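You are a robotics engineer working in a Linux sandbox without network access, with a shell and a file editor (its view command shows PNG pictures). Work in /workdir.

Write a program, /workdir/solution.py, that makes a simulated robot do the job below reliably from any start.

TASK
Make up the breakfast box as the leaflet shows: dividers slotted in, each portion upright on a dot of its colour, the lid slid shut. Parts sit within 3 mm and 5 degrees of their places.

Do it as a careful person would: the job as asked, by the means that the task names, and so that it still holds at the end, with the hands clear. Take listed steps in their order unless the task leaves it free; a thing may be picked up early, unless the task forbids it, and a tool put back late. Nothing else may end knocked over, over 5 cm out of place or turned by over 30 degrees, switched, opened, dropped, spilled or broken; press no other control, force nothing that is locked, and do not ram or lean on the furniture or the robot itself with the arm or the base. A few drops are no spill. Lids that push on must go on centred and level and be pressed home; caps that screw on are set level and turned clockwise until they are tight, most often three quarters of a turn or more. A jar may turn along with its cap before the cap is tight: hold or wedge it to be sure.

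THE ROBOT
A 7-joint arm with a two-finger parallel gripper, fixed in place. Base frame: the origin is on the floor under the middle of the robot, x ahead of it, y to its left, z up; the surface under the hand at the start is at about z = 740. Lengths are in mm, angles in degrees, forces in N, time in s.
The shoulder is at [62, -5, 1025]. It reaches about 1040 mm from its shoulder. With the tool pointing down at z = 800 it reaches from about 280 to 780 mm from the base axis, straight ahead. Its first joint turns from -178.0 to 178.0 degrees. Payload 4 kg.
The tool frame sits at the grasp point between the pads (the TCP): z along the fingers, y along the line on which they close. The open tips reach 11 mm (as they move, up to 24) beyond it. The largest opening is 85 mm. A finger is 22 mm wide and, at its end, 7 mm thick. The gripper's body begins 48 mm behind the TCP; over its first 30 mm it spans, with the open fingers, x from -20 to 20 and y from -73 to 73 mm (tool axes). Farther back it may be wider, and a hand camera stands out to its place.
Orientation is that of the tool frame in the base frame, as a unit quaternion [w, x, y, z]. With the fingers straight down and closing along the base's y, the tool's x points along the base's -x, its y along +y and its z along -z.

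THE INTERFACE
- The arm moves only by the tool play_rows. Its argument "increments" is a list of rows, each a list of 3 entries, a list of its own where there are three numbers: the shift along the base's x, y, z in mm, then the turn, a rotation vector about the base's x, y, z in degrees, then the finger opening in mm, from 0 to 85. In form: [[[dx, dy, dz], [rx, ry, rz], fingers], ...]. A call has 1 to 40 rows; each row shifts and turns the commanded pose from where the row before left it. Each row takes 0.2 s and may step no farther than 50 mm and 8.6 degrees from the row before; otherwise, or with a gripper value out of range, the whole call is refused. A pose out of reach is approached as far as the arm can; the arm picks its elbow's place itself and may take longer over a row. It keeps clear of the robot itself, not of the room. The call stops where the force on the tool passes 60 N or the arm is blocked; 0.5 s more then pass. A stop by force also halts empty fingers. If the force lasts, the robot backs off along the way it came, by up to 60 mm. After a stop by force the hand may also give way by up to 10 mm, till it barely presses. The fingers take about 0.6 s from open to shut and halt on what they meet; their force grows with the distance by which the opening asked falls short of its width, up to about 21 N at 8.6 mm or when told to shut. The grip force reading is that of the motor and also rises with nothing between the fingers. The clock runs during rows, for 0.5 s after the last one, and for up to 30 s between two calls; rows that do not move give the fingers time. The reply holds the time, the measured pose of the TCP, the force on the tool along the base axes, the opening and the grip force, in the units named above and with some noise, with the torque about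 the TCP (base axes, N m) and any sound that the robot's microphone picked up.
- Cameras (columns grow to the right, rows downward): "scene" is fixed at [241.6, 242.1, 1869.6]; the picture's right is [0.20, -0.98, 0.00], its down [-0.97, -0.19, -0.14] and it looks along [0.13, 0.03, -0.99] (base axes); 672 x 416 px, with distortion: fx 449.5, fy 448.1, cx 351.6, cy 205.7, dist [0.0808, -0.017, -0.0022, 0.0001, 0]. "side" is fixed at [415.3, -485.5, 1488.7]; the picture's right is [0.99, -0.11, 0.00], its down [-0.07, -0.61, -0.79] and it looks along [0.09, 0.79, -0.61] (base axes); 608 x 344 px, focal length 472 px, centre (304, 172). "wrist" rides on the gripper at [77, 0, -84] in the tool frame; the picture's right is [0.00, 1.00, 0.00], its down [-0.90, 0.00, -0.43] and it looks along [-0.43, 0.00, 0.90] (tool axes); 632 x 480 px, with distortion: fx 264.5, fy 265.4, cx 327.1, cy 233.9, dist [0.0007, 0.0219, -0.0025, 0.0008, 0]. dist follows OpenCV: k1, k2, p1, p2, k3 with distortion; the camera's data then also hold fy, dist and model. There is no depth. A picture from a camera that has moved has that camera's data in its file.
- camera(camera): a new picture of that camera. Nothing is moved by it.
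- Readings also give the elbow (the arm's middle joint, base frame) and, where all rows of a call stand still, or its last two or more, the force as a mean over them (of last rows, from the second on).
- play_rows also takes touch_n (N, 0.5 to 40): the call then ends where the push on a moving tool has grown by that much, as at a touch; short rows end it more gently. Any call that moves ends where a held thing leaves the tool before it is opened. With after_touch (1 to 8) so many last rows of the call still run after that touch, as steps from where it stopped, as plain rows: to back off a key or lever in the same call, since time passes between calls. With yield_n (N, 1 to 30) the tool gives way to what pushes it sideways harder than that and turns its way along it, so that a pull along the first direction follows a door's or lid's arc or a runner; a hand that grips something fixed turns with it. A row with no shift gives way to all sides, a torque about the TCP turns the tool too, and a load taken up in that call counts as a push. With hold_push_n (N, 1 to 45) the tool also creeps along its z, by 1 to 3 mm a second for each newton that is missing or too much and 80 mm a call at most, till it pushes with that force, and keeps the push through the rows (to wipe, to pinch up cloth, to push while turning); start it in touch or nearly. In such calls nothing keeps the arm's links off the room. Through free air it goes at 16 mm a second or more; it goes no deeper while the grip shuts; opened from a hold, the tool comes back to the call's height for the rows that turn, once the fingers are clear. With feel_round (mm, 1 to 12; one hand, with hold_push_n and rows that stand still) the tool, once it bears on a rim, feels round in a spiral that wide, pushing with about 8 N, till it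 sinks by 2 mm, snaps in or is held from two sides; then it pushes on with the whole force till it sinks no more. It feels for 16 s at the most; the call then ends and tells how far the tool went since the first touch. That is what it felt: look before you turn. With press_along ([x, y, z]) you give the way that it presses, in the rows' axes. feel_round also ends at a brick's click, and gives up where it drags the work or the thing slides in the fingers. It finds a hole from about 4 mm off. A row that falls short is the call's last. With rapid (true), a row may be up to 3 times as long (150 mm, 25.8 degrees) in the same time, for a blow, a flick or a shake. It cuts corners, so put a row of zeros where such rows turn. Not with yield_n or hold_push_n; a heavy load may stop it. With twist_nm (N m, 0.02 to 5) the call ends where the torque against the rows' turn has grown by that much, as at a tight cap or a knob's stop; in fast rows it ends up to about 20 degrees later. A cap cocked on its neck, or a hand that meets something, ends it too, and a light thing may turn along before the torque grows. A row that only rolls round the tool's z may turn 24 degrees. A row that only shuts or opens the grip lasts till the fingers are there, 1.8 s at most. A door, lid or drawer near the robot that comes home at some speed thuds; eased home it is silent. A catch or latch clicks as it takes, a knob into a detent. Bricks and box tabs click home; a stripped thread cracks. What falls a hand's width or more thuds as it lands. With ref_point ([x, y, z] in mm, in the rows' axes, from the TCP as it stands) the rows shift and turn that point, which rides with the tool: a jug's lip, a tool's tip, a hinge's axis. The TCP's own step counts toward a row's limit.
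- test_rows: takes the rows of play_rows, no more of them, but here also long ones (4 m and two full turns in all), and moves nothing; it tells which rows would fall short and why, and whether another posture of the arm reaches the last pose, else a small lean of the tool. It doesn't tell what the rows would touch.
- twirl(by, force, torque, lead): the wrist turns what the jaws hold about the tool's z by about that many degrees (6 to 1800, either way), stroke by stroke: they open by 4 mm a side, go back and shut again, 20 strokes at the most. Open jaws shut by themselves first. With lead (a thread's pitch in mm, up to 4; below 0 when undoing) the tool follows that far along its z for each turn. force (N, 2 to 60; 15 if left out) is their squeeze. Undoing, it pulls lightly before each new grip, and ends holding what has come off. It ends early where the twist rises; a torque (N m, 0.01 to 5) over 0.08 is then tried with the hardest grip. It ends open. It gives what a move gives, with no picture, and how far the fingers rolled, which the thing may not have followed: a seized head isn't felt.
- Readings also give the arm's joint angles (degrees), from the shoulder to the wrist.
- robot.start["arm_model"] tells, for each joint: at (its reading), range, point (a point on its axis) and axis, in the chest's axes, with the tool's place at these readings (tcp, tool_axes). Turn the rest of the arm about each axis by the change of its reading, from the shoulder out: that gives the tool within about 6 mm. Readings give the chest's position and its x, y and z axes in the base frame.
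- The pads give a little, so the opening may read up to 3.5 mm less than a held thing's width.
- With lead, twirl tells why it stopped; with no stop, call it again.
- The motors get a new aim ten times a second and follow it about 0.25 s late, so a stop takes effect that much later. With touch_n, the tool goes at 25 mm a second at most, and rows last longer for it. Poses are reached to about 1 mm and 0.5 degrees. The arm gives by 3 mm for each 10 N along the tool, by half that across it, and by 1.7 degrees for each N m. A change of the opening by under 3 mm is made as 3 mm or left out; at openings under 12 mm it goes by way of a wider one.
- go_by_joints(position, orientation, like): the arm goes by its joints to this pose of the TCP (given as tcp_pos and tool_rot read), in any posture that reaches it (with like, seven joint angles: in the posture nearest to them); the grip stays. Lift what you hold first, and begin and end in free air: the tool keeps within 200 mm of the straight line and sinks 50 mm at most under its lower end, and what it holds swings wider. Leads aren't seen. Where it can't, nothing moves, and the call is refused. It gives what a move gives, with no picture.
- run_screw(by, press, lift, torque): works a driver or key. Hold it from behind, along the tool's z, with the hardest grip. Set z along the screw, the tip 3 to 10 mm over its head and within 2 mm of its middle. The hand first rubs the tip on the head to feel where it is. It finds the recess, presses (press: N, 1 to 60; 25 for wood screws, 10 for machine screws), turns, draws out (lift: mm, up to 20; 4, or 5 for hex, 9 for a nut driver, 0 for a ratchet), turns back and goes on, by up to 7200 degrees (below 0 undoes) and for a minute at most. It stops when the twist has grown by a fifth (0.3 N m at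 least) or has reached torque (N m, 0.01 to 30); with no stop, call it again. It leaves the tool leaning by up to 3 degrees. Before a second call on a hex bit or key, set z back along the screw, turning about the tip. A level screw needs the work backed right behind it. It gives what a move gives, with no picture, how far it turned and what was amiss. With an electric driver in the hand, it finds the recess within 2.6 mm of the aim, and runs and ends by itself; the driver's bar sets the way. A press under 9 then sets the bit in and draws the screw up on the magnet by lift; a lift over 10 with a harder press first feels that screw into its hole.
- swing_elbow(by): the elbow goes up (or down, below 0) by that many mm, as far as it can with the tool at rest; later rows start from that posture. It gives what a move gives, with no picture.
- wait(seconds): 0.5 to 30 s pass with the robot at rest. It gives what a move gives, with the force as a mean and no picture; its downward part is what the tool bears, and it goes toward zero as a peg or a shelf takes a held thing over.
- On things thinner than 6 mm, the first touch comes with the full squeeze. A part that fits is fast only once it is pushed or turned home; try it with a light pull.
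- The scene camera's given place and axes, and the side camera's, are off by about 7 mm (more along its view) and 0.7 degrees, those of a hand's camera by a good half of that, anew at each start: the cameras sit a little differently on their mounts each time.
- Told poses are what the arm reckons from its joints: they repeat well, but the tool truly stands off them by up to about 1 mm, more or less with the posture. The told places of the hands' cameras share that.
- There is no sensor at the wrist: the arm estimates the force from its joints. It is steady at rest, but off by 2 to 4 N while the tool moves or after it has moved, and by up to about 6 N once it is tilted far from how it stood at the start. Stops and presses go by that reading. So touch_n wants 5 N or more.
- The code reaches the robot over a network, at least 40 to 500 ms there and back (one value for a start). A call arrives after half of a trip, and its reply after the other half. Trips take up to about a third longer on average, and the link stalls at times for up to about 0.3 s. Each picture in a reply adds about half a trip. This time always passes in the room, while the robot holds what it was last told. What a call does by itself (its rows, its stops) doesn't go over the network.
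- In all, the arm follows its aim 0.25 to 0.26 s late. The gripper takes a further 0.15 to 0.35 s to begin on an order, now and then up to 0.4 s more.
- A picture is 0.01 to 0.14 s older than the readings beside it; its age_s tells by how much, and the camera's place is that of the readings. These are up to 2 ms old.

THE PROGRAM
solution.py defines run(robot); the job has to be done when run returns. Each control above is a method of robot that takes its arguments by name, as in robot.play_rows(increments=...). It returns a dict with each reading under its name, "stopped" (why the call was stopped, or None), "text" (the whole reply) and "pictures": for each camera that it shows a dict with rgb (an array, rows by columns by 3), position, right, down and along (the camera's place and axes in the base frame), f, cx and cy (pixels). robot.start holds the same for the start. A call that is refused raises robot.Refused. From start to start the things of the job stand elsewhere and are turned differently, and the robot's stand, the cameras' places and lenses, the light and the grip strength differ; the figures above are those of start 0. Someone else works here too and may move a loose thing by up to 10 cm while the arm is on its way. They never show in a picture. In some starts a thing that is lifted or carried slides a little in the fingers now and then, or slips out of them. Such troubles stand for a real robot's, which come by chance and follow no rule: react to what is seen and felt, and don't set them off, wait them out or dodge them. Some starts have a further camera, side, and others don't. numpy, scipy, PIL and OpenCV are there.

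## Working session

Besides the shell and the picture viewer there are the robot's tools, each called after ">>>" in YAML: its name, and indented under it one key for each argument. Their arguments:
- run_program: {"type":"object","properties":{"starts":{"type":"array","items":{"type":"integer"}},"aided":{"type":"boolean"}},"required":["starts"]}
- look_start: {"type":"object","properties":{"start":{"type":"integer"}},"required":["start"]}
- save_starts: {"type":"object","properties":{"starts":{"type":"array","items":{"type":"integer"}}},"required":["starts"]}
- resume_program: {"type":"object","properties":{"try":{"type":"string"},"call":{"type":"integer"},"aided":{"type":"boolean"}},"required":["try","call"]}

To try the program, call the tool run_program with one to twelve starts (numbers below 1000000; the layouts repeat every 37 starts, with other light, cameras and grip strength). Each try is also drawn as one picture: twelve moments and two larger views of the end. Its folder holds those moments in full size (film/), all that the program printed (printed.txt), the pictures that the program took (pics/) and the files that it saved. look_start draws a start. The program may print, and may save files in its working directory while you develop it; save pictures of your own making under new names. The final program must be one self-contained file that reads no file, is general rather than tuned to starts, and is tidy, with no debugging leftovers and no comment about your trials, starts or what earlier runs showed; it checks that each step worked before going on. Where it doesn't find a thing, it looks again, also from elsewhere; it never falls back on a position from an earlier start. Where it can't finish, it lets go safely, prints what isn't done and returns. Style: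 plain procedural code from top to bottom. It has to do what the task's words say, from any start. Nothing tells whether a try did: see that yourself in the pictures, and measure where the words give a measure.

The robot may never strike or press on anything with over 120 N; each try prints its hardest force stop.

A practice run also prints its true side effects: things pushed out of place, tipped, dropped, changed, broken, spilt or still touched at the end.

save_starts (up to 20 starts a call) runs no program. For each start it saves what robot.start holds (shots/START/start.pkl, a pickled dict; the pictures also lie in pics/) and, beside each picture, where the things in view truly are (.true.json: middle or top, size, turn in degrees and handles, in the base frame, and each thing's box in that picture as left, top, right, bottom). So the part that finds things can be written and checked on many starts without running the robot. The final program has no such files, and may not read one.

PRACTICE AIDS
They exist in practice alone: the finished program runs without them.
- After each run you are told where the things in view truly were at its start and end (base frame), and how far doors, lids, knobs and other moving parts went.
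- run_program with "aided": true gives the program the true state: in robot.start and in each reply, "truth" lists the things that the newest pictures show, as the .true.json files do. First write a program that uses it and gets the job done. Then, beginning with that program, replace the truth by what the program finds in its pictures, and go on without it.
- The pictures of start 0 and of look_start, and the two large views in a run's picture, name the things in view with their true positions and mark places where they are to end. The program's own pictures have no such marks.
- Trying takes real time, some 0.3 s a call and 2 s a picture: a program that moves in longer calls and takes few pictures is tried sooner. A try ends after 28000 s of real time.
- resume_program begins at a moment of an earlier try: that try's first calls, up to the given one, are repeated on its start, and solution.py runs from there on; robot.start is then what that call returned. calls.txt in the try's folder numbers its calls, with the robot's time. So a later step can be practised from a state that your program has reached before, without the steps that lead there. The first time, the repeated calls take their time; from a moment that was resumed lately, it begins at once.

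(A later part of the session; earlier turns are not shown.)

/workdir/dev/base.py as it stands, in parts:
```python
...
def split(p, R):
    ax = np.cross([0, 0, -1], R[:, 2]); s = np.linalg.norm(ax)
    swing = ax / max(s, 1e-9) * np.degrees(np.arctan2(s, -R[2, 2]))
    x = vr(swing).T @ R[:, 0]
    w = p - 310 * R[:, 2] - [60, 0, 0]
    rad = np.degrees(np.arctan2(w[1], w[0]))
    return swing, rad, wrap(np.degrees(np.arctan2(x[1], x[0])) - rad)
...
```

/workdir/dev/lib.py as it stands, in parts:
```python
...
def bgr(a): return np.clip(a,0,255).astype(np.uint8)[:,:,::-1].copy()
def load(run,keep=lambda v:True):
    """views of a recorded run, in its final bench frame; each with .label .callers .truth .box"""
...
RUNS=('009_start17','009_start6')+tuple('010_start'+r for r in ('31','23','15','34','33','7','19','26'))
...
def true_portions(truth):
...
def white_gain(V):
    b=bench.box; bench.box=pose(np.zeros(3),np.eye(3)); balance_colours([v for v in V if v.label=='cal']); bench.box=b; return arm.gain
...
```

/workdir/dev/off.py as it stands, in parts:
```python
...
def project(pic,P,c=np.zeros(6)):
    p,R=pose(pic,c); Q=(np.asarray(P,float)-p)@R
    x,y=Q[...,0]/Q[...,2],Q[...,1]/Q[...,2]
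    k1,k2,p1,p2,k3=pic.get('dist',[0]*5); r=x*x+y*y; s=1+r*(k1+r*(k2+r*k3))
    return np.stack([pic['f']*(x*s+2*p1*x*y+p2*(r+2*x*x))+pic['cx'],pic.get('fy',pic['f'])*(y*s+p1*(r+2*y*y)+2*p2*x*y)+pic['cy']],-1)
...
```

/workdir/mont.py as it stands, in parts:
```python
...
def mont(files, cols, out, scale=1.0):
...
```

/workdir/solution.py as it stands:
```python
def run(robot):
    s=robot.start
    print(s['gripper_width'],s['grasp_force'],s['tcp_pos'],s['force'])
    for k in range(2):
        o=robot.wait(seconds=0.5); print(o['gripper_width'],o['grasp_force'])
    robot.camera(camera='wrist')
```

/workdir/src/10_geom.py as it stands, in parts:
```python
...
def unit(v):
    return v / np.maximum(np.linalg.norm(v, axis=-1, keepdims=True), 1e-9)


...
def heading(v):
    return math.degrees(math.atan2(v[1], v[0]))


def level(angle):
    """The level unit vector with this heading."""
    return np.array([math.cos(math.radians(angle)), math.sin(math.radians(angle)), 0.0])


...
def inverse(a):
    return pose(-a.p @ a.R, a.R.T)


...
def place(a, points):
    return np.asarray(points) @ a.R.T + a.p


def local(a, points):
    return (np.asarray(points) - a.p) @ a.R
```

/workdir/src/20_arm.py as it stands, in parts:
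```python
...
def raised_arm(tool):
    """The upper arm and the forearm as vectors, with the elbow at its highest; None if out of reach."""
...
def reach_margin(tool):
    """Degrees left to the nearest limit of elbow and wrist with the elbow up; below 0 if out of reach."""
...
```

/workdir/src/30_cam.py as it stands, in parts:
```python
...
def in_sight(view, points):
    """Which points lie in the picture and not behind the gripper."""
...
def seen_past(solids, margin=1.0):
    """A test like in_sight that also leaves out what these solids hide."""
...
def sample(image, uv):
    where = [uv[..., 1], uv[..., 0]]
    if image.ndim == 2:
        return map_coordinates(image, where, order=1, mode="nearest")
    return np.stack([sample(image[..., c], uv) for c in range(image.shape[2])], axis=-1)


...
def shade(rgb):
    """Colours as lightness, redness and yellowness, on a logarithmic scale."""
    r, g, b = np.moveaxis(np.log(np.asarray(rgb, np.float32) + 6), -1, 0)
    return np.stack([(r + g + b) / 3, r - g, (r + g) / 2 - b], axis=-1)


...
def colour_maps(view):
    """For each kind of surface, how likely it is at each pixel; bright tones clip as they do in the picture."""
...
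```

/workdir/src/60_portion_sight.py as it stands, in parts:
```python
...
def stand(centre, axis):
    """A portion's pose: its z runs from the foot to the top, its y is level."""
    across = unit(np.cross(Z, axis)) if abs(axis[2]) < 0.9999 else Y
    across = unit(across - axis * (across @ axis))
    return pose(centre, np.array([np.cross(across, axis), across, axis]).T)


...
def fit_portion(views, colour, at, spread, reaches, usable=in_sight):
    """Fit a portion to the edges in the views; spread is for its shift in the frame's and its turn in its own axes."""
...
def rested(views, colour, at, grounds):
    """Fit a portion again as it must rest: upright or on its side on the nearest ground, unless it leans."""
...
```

View /workdir/v/a.png

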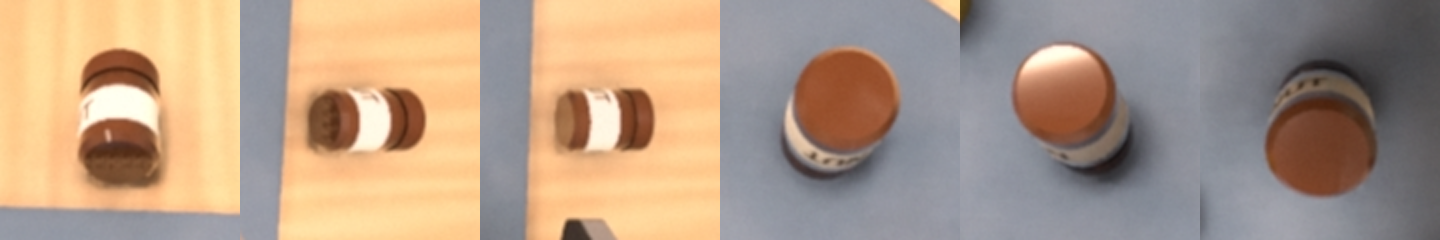

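>>> resume_program:
  try: "024_start33"
  call: 347
  aided: true

```text
start 33: the program ran to its end; ended at 642 s after 3 calls; force stops 0; side effects: none; picture: runs/027_start33/film.png
truly, at the start (base frame, mm): long divider middle [300.0, 385.0, 770.0], turned -45.0 degrees; short divider middle [69.0, 653.0, 770.0], turned 45.0 degrees; short divider middle [98.0, 623.0, 770.0], turned 45.0 degrees; short divider middle [128.0, 593.0, 770.0], turned 45.0 degrees; short divider middle [158.0, 564.0, 770.0], turned 45.0 degrees; strawberry jam jar middle [482.0, 87.0, 772.0], turned 29.0 degrees; marmalade jar middle [609.0, 121.0, 772.0], turned 170.0 degrees; plum jam jar middle [649.0, 40.0, 763.0], turned 113.0 degrees; nut spread jar middle [596.0, -13.0, 759.0], turned 46.0 degrees; biscuit roll middle [549.0, 189.0, 772.0], turned 139.0 degrees; green tea tin middle [772.0, 151.0, 759.0], turned 36.0 degrees; ground coffee tin middle [628.0, 271.0, 771.0], turned -103.0 degrees; creamer tub middle [503.0, 262.0, 769.0], turned 13.0 degrees; creamer tub middle [426.0, 121.0, 769.0], turned 87.0 degrees; sugar drum middle [454.0, 28.0, 769.0], turned -39.0 degrees; sliding lid middle [233.0, 318.0, 760.0], turned -45.0 degrees
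truly, at the end (base frame, mm): long divider middle [371.0, 454.0, 772.0], turned -45.0 degrees; short divider middle [302.0, 522.0, 772.0], turned 45.0 degrees; short divider middle [438.0, 387.0, 772.0], turned 45.0 degrees; short divider middle [393.0, 432.0, 772.0], turned 45.0 degrees; short divider middle [348.0, 477.0, 772.0], turned 45.0 degrees; strawberry jam jar middle [302.0, 566.0, 778.0], turned -89.0 degrees; marmalade jar middle [347.0, 522.0, 778.0], turned 34.0 degrees; plum jam jar middle [393.0, 476.0, 778.0], turned -146.0 degrees; nut spread jar middle [534.0, 94.0, 772.0], turned 167.0 degrees; biscuit roll middle [550.0, 189.0, 772.0], turned 139.0 degrees; green tea tin middle [772.0, 151.0, 759.0], turned 36.0 degrees; ground coffee tin middle [628.0, 271.0, 771.0], turned -103.0 degrees; creamer tub middle [503.0, 262.0, 769.0], turned 13.0 degrees; creamer tub middle [426.0, 121.0, 769.0], turned 87.0 degrees; sugar drum middle [454.0, 28.0, 769.0], turned -39.0 degrees; sliding lid middle [233.0, 318.0, 760.0], turned -45.0 degrees
28.2 0.1 [532.9, 92.8, 830.1] [-0.1, -1.1, -0.4]
28.2 0.0
28.2 0.0
```

```bash
cd /workdir; ls runs/027_start33 runs/027_start33/pics; cat runs/027_start33/calls.txt | tail -8; python3 - <<'E'
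exec(open('/workdir/dev/lib.py').read())
V=load('024_start33',lambda v:False)
print(arm.base.p, inverse(arm.base).p)
for k in range(64,76):
    v=V[k]; print(k,v.callers[1:3],round(v.time),v.tool.p.round(1), place(inverse(arm.base),v.tool.p).round(1), v.width)
E
```

```text
runs/027_start33:
calls.txt
film
film.png
pics
printed.txt
solution.py

runs/027_start33/pics:
399_wrist.json
399_wrist.png
343 631.4 s camera
344 633.3 s play_rows
345 634.5 s play_rows
346 637.4 s play_rows
347 639.3 s play_rows
348 640.5 s wait
349 641.7 s wait
350 642.0 s camera
[  59.41 -583.61 -754.77] [370.99 454.42 754.77]
64 ['look_at', 'inspect'] 533 [ 367.2 -167.4  116.2] [512.   76.3 870.9] 85.1
65 ['look_at', 'inspect'] 542 [ 486.7 -292.1  116.9] [508.2 -96.4 871.6] 85.1
66 ['look_at', 'find_top'] 554 [ 308.7 -178.3  103.8] [463.  109.9 858.6] 85.1
67 ['look_at', 'free_spots'] 560 [ 268.4 -181.8  222.2] [432. 136. 977.] 85.1
68 ['look_at', 'free_spots'] 563 [ 349.1 -181.8  221.8] [489.   78.9 976.6] 85.1
69 ['take_portion', 'pack'] 570 [ 478.6 -172.1   84.8] [587.4  -5.9 839.5] 85.1
70 ['put_portion', 'pack'] 581 [ 480.4 -170.6   39.4] [589.7  -6.1 794.2] 37.8
71 ['put_portion', 'pack'] 594 [ 363.8 -134.8  104.2] [532.6 101.8 859. ] 37.8
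72 ['look_at', 'inspect'] 613 [ 257.5 -160.9  111.7] [439.  158.5 866.4] 41.3
73 ['look_at', 'inspect'] 618 [ 397.2 -255.9  112.2] [470.5  -7.5 866.9] 41.3
74 ['take_portion', 'pack'] 631 [ 371.  -140.9  113.6] [533.5  92.4 868.4] 84.8
75 ['look_at', 'survey'] 650 [ 299.8 -242.4  261.2] [ 411.3   71.  1016. ] 85.1
```

View /workdir/runs/027_start33/pics/399_wrist.png

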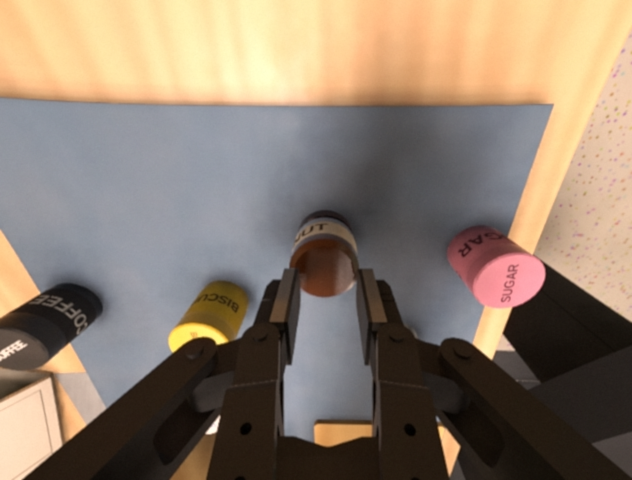

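```bash
cd /workdir && cat runs/027_start33/pics/399_wrist.json | head -c 600; grep -n "def lower" -A8 runs/024_start33/solution.py; grep -n "def take_portion" -A22 runs/024_start33/solution.py | tail -9
```

```text
{"position": [587.2, 38.2, 914.3], "right": [-0.7022, -0.7119, -0.0037], "down": [-0.6448, 0.6337, 0.4273], "along": [-0.3018, 0.3025, -0.9042], "f": 264.5, "cx": 327.1, "cy": 233.9, "fy": 265.4, "dist": [0.0007, 0.0219, -0.0025, 0.0008, 0], "model": "radial", "age_s": 0.056}286:def lower(goal, height, force):
287-    """Come straight down to a pose, feeling for a touch over the last of the way; True after a touch."""
288-    over = max(height, (arm.aim.p - goal.p)[2])
289-    return bool(move(shifted(goal, Z * over), shifted(goal, Z * height), step=15.0)
290-                or move(goal, step=4.0, touch_n=force))
291-
292-
293-def grasp(name, solid, width, opening):
294-    """Shut the fingers on a thing of this width; solid is its shape in the tool's frame."""
1304-        raise Trouble(f"the fingers met something beside the {colour} portion")
1305-    bench.handled.add(colour)
1306-    grasp(f"{colour} portion", can(inverse(grip), *PORTIONS[colour]), plan.width, plan.width - 10)
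1307-    move(shifted(tool, Z * 25), step=6.0)
1308-
1309-
1310-def measure_held_portion(colour, view):
1311-    """Fit the held portion, which can only shift and swing between the pads."""
1312-    held = arm.held.pose
```

```bash
cd /workdir && cat > solution.py <<'E'
def run(robot):
    s=robot.start
    print(s['text']); print(s['stopped'], s['joint angles'])
E
```

```text
(no output)
```

>>> resume_program:
  try: "024_start33"
  call: 346

```text
start 33: the program ran to its end; ended at 637 s after 0 calls; force stops 0; side effects: none; picture: runs/028_start33/film.png
truly, at the start (base frame, mm): long divider middle [300.0, 385.0, 770.0], turned -45.0 degrees; short divider middle [69.0, 653.0, 770.0], turned 45.0 degrees; short divider middle [98.0, 623.0, 770.0], turned 45.0 degrees; short divider middle [128.0, 593.0, 770.0], turned 45.0 degrees; short divider middle [158.0, 564.0, 770.0], turned 45.0 degrees; strawberry jam jar middle [482.0, 87.0, 772.0], turned 29.0 degrees; marmalade jar middle [609.0, 121.0, 772.0], turned 170.0 degrees; plum jam jar middle [649.0, 40.0, 763.0], turned 113.0 degrees; nut spread jar middle [596.0, -13.0, 759.0], turned 46.0 degrees; biscuit roll middle [549.0, 189.0, 772.0], turned 139.0 degrees; green tea tin middle [772.0, 151.0, 759.0], turned 36.0 degrees; ground coffee tin middle [628.0, 271.0, 771.0], turned -103.0 degrees; creamer tub middle [503.0, 262.0, 769.0], turned 13.0 degrees; creamer tub middle [426.0, 121.0, 769.0], turned 87.0 degrees; sugar drum middle [454.0, 28.0, 769.0], turned -39.0 degrees; sliding lid middle [233.0, 318.0, 760.0], turned -45.0 degrees
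truly, at the end (base frame, mm): long divider middle [371.0, 454.0, 772.0], turned -45.0 degrees; short divider middle [302.0, 522.0, 772.0], turned 45.0 degrees; short divider middle [438.0, 387.0, 772.0], turned 45.0 degrees; short divider middle [393.0, 432.0, 772.0], turned 45.0 degrees; short divider middle [348.0, 477.0, 772.0], turned 45.0 degrees; strawberry jam jar middle [302.0, 566.0, 778.0], turned -89.0 degrees; marmalade jar middle [347.0, 522.0, 778.0], turned 34.0 degrees; plum jam jar middle [393.0, 476.0, 778.0], turned -146.0 degrees; nut spread jar middle [534.0, 94.0, 772.0], turned 167.0 degrees; biscuit roll middle [550.0, 189.0, 772.0], turned 139.0 degrees; green tea tin middle [772.0, 151.0, 759.0], turned 36.0 degrees; ground coffee tin middle [628.0, 271.0, 771.0], turned -103.0 degrees; creamer tub middle [503.0, 262.0, 769.0], turned 13.0 degrees; creamer tub middle [426.0, 121.0, 769.0], turned 87.0 degrees; sugar drum middle [454.0, 28.0, 769.0], turned -39.0 degrees; sliding lid middle [233.0, 318.0, 760.0], turned -45.0 degrees
time: 637.4
tcp_pos: [532.8, 92.8, 830.0]
tool_rot: [-0.002, 0.925, -0.38, 0.001]
force: [0.0, -1.0, -0.4]
wrist_torque: [0.2, 0.02, -0.02]
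gripper_width: 54.7
grasp_force: 0.2
joint angles: [49.8, 90.2, 114.1, 98.4, 93.3, -113.9, -175.4]
elbow: [342.9, 312.0, 1018.1]
joints allow a turn about the tool's z of: [0.0, -350.0]
chest position: [-0.1, 0.2, 1024.9]
chest axes: [[1.0, 0.0, 0.0], [0.0, 1.0, 0.0], [0.0, 0.0, 1.0]]
None [49.8, 90.2, 114.1, 98.4, 93.3, -113.9, -175.4]
```

```bash
cd /workdir && python3 - <<'E'
exec(open('/workdir/dev/lib.py').read())
V=load('024_start33',lambda v:False)
for k in range(62,84):
    v=V[k]; print(k,v.callers[1],round(v.time),v.tool.p.round(0), v.tool.R[:,2].round(2), round(heading(v.tool.R[:,0])), np.array(v.joints).round(), round(reach_margin(v.tool)))
import glob
for r in sorted(glob.glob('/workdir/runs/02[1-4]*')):
    V=load(r.split('/')[-1],lambda v:False); J=np.array([v.joints for v in V]); print(r[-11:],J.min(0).round(),J.max(0).round())
d=pickle.load(open('/workdir/shots/0/start.pkl','rb')); print(d['arm_model'])
E
```

```text
62 put_portion 503 [  0.  30. 125.] [ 0.06  0.06 -1.  ] -135 [ 49.  44. -16.  74.  17.  62. 112.] 30
63 miss_from_dot 521 [  0.  31. 123.] [ 0.06  0.05 -1.  ] -135 [ 49.  44. -16.  74.  17.  62. 112.] 29
64 look_at 533 [ 367. -167.  116.] [ 0.46  0.2  -0.87] 23 [ 42.  25.  26. 125.  45.  13. -86.] 2
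65 look_at 542 [ 487. -292.  117.] [ 0.22  0.45 -0.87] 64 [-44.  26. -24. 124. -48.  13.  88.] 2
66 look_at 554 [ 309. -178.  104.] [ 0.65  0.03 -0.76] 2 [  68.   35.   33.  124.   49.   29. -127.] 6
67 look_at 560 [ 268. -182.  222.] [-0.    0.34 -0.94] 90 [  5.   6.  -7. 118. -16.  40.  44.] 17
68 look_at 563 [ 349. -182.  222.] [-0.    0.34 -0.94] 90 [ -3.  12.  -4. 110. -18.  45.  56.] 25
69 take_portion 570 [ 479. -172.   85.] [ 0.58  0.02 -0.82] -178 [ 27.  37.  15. 113.  61.  23.  66.] 12
70 put_portion 581 [ 480. -171.   39.] [ 0.58  0.01 -0.82] -178 [ 31.  44.  21. 113.  67.  17.  55.] 10
71 put_portion 594 [ 364. -135.  104.] [ 0.58 -0.58 -0.57] -45 [  46.   59.   18.   74.   29.   83. -134.] 7
72 look_at 613 [ 257. -161.  112.] [ 0.41  0.29 -0.86] 36 [  48.   21.   11.  133.   74.   18. -118.] 2
73 look_at 618 [ 397. -256.  112.] [ 0.12  0.49 -0.86] 76 [ 11.  24.  38. 134.  97. -38. -54.] 2
74 take_portion 631 [ 371. -141.  114.] [ 0.    0.01 -1.  ] 0 [  49.   87.  118.   96.   96. -118. -175.] 31
75 look_at 650 [ 300. -242.  261.] [-0.    0.42 -0.91] 90 [ 87.  19. 114. 122. 134. -66. -88.] 15
76 look_at 656 [ 389. -237.  251.] [ 0.21  0.37 -0.91] 60 [  72.    7.   85.  119.  152.  -41. -135.] 17
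77 look_at 662 [400. -88. 246.] [ 0.21  0.37 -0.91] 60 [  37.   20.   36.  100.  155.  -41. -155.] 18
78 look_at 666 [ 319. -101.  240.] [ 0.    0.42 -0.91] 90 [  33.   15.   29.  106.  147.  -45. -120.] 21
79 look_at 679 [ 469. -156.  237.] [ 0.21  0.37 -0.9 ] 60 [  26.   20.   40.  102.  145.  -43. -134.] 18
80 look_at 683 [ 230. -161.  235.] [ 0.    0.42 -0.91] 90 [  47.    2.   31.  122.  158.  -36. -136.] 14
81 look_at 686 [ 370. -171.  234.] [ 0.    0.42 -0.91] 90 [  27.   14.   37.  110.  142.  -50. -103.] 24
82 look_at 706 [ 256. -159.  105.] [ 0.41  0.3  -0.86] 36 [  82.   32.   59.  134.  116.   -8. -160.] 2
83 look_at 712 [ 383. -218.  124.] [ 0.14  0.21 -0.97] 56 [  26.   22.   32.  120.  149.  -29. -141.] 5
/021_start2 [ -17.   -6.  -10.   80.  -20.   20. -116.] [ 45.  42.  25. 135.  25.  86. 142.]
021_start20 [ -47.   -4.  -13.   54.  -22.   24. -154.] [ 39.  57.  36. 132.  25.  82. 134.]
/021_start6 [ -25.   12.  -58.   19.  -19.   32. -121.] [ 80.  74.  20. 108.  16.  89. 145.]
022_start20 [ -30.   -4.  -24.   82.  -15.   24. -154.] [ 43.  39.  36. 130.  28.  82. 118.]
023_start20 [ -46.   -5.  -13.   53.  -19.   24. -154.] [ 39.  56.  36. 129.  25.  82. 136.]
023_start35 [ -34.    6.  -65.   37.  -13.   28. -104.] [ 76.  64.  30. 115.  22.  88. 148.]
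024_start17 [ -22.  -13.  -21.   74.  -11.   24. -134.] [ 94.  45. 129. 129.  30.  82. 114.]
024_start20 [ -28.   -3.  -27.   82.  -16.   24. -154.] [ 41.  37.  36. 130.  23.  82. 118.]
024_start33 [ -44.    1.  -43.   53.  -48. -118. -175.] [ 97.  98. 138. 134. 168.  83. 128.]
/024_start6 [ -25.   12.  -58.   16.  -32.   12. -131.] [ 87.  75.  30. 119.  67.  92. 145.]
{'at': [16.45, 28.04, 42.4, 77.97, -18.8, 81.08, -154.5], 'range': [[-175.0, 175.0], [-126.0, 126.0], [-175.0, 175.0], [2.0, 145.0], [-175.0, 175.0], [-117.0, 117.0], [-175.0, 175.0]], 'point': [[60.0, 0.0, -128.4], [61.5, -5.2, 0.0], [158.2, 16.7, 185.7], [255.3, 50.3, 369.4], [443.5, -32.6, 334.9], [538.1, -77.4, 318.5], [538.2, -76.9, 151.0]], 'axis': [[0.0, 0.0, 1.0], [-0.2831, 0.9591, 0.0], [-0.4508, -0.1331, -0.8826], [0.3618, 0.8767, -0.317], [-0.892, 0.4244, 0.1555], [0.4298, 0.9029, 0.0015], [-0.0002, -0.0015, 1.0]], 'slides': [False, False, False, False, False, False, False], 'tcp': [538.2, -76.7, 9.0], 'tool_axes': [[-1.0, -0.0008, -0.0002], [-0.0008, 1.0, 0.0015], [0.0002, 0.0015, -1.0]]}
```

```bash
cd /workdir && python3 - <<'E'
exec(open('/workdir/dev/lib.py').read())
V=load('024_start33',lambda v:False)
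for k,v in enumerate(V):
    if 'survey' in v.callers and k<82: print(k,v.tool.p.round(1), np.array(v.joints).round())
def inplane(tool):
    upper,fore=raised_arm(tool); z=tool.R[:,2]; n=unit(np.cross(upper,fore))
    return math.degrees(math.atan2(np.cross(fore,z)@n, fore@z))
import glob
for r in sorted(glob.glob('/workdir/runs/024*')):
    V=load(r.split('/')[-1],lambda v:False)
    print(r[-11:],[(v.callers[2][:6] if v.callers[1]=='look_at' else v.callers[1][:6],round(inplane(v.tool)),round(v.joints[5])) for v in V if v.on_hand and v.label not in('find','cali') and raised_arm(v.tool) and inplane(v.tool)<25][:24])
E
```

```text
34 [ 298.4 -239.7  229.3] [-35.   2. -31. 124. -28.  41.  68.]
35 [ 388.7 -236.2  228.8] [-28.   6. -26. 120.  -9.  31.  25.]
36 [399.4 -87.1 229.9] [ -6.  21. -23. 100.  13.  36.  -7.]
37 [319.8 -99.8 229.3] [-22.  21. -42. 106.   3.  36.  28.]
42 [ 299.9 -239.7  229.9] [-37.   2. -32. 124. -28.  41.  68.]
43 [ 389.8 -236.3  229.6] [-30.   6. -27. 119.  -9.  32.  25.]
44 [399.  -86.9 230.3] [ -7.  21. -24. 100.  13.  36.  -7.]
45 [ 319.7 -101.7  230.1] [-23.  21. -43. 106.   3.  37.  28.]
75 [ 299.8 -242.4  261.2] [ 87.  19. 114. 122. 134. -66. -88.]
76 [ 389.4 -237.4  251.3] [  72.    7.   85.  119.  152.  -41. -135.]
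77 [399.6 -87.8 245.7] [  37.   20.   36.  100.  155.  -41. -155.]
78 [ 319.4 -101.   240.2] [  33.   15.   29.  106.  147.  -45. -120.]
79 [ 469.  -156.3  237.4] [  26.   20.   40.  102.  145.  -43. -134.]
80 [ 230.3 -160.9  235.3] [  47.    2.   31.  122.  158.  -36. -136.]
81 [ 370.4 -170.8  233.7] [  27.   14.   37.  110.  142.  -50. -103.]
024_start17 []
024_start20 []
024_start33 [('inspec', 23, 24), ('inspec', 23, 24), ('inspec', 23, 24), ('inspec', 23, 23), ('inspec', 22, 23), ('inspec', 22, 24), ('inspec', 23, 25), ('inspec', 23, 26), ('inspec', 9, 13), ('inspec', 9, 13), ('find_t', 21, 29), ('take_p', 11, 23), ('put_po', 5, 17), ('inspec', 5, 18), ('inspec', 5, -38), ('inspec', 3, -8), ('inspec', 6, -9), ('inspec', 6, -10), ('inspec', 6, -9)]
/024_start6 [('inspec', 14, 15), ('inspec', 15, 16), ('inspec', 18, 21), ('put_po', 24, 45), ('inspec', 23, 24), ('inspec', 17, 20), ('inspec', 19, 20), ('inspec', 21, 22), ('inspec', 16, 18), ('inspec', 20, 21), ('inspec', 16, 17), ('inspec', 11, 13), ('inspec', 24, 24), ('inspec', 25, 27), ('inspec', 25, 26), ('inspec', 12, 12), ('inspec', 24, 25)]
```

```bash
cd /workdir && cat > dev/t35.py <<'E'
exec(open('/workdir/dev/lib.py').read())
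ims=[]
for r in RUNS:
    V=load(r)
    T=[t for t in true_portions(V[-1].truth or V[0].truth) if t[5]>60]
    for c,p,a,rad,h,tilt in T:
        best=[]
        for v in V:
            if not v.on_hand or not in_sight(v,p[None]+np.array([[25,25,0],[-25,-25,0],[25,-25,0],[-25,25,0]])).all(): continue
            d=np.linalg.norm(v.camera.p-p); cs=abs(unit(v.camera.p-p)@a); best.append((d,cs,v))
        if not best: continue
        for v in (max(best,key=lambda b:b[1]/b[0])[2],min(best,key=lambda b:b[0]*(1+b[1]))[2]):
            u=project(v,p).astype(int); d=np.linalg.norm(v.camera.p-p); s=int(264*38/d*1.15)
            im=cv2.copyMakeBorder(bgr(v.rgb),s,s,s,s,0)[u[1]:u[1]+2*s,u[0]:u[0]+2*s]; im=cv2.resize(im,(180,180),interpolation=cv2.INTER_CUBIC)
            cv2.putText(im,f'{r[9:]} {c} {d:.0f}',(2,12),0,0.4,(0,0,255)); ims.append(im)
mont(ims,8,'/workdir/v/a.png',1)
E
python3 dev/t35.py
```

```text
(no output)
```

View /workdir/v/a.png

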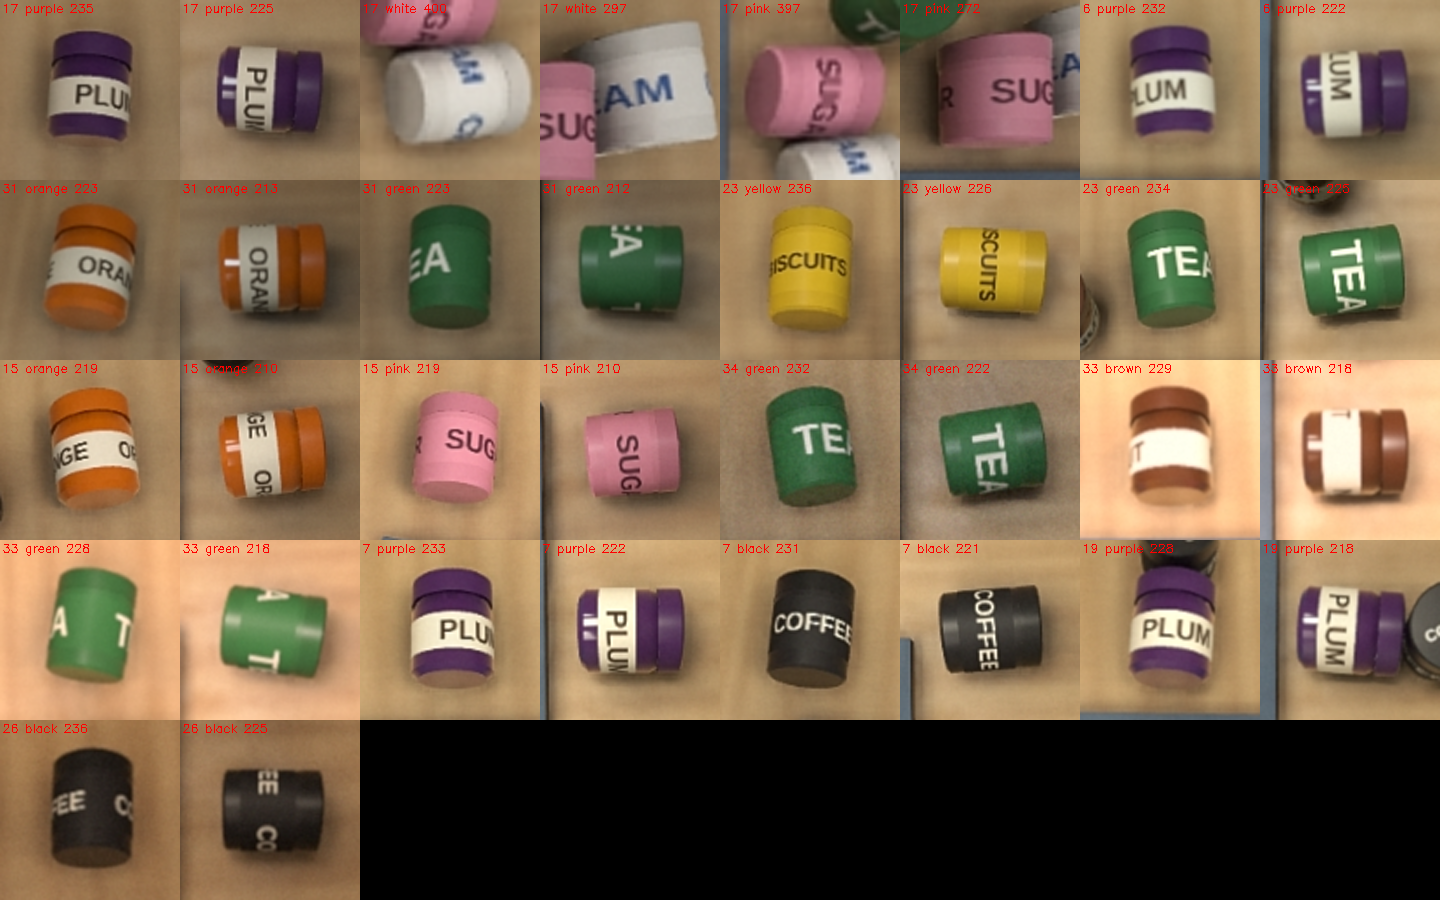

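```bash
cd /workdir && cat > dev/t36.py <<'E'
exec(open('/workdir/dev/lib.py').read())
def label_shift(views, colour, at, others=()):
    radius, height = PORTIONS[colour]
    heights = np.arange(-16.0, 16.1, 0.5)
    out=[]
    for view in views:
        eye = local(at, view.camera.p)
        facing = math.hypot(*eye[:2]) / np.linalg.norm(eye)
        if facing < 0.45: continue
        side = place(at, np.array([radius * level(heading(eye) + angle) for angle in np.arange(-50, 50.1, 2.0)]) + heights[:, None, None] * Z)
        if not seen_past(others)(view, side.reshape(-1,3)).mean()>0.9: continue
        tone = shade(sample(view.rgb, project(view, side)))
        if colour in JARS:
            ink = sample(colour_maps(view)['white'], project(view, side)).mean(axis=1)
            ink = np.median(tone[...,0],axis=1); ink=np.percentile(tone[...,0],70,axis=1)
        else:
            t=tone[...,0]
            ink = np.abs(t - gaussian_filter1d(t, 3.0, axis=1)).mean(axis=1)
        ink = np.maximum(ink - (np.percentile(ink,15)+np.percentile(ink,90))/2, 0)
        out.append((float(ink@heights/ink.sum()),facing,float(ink.max())))
    return out
if __name__=='__main__':
  R={}
  for r in RUNS:
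    V=load(r); white_gain([v for v in V if v.label=='cal']) if any(v.label=='cal' for v in V) else None
    T=true_portions(V[-1].truth or V[0].truth)
    for c,p,a,rad,h,tilt in T:
        near=[v for v in V if v.on_hand and np.linalg.norm(v.camera.p-p)<262 and in_sight(v,p[None])[0]]
        if not near: continue
        others=[can(stand(q[1],q[2]),q[3],q[4]) for q in T if q[1] is not p]
        at=fit_portion(near,c,stand(p,a),[3,3,3,8,8],(4,2,2))[0]; at=rested(near,c,stand(at.p,at.R[:,2]),(MAT,TABLE))
        o=label_shift(near,c,at,others)
        R.setdefault((c,tilt>60),[]).append([round(x[0],1) for x in o])
  for k in sorted(R): print(k,R[k])
E
python3 dev/t36.py
```

```text
('black', False) [[], [-2.3, -3.0, -2.2, -2.6], [-3.5, -2.5], []]
('black', True) [[-2.6, -2.8, -2.5], [-2.0, -2.3, -2.0]]
('brown', False) [[]]
('brown', True) [[-5.6, -6.0, -5.8]]
('green', False) [[-3.4], [], [-3.2]]
('green', True) [[-2.7, -3.1, -2.5, -2.1, -2.9, -2.9], [-2.6, -2.7, -2.9, -2.7], [-2.7, -2.7, -2.8], [-3.9, -3.8, -3.0]]
('orange', False) [[], [-2.6], [-4.0, -4.4]]
('orange', True) [[-5.8, -6.2, -5.8, -5.9, -6.0, -5.9], [-5.9, -5.8, -5.5]]
('pink', False) [[-2.2], [-1.7, -2.9, -1.6], []]
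('pink', True) [[], [-1.6, -1.6, -1.0]]
('purple', False) [[-5.0, -5.5], [-6.3, -6.4]]
('purple', True) [[-5.7, -5.8], [-5.6, -5.8], [-5.8, -5.8, -5.7], [-5.7, -5.7, -5.4]]
('red', False) [[-4.9, -4.8, -5.9], [], [-4.8], [-9.6], [-5.4, -6.0], []]
('white', False) [[-3.0], [-1.8], [-1.5], [-1.1], []]
('yellow', False) [[-3.1], [-2.0, -2.0], [-2.1], [-2.8]]
('yellow', True) [[-1.7, -1.9, -2.1]]
```

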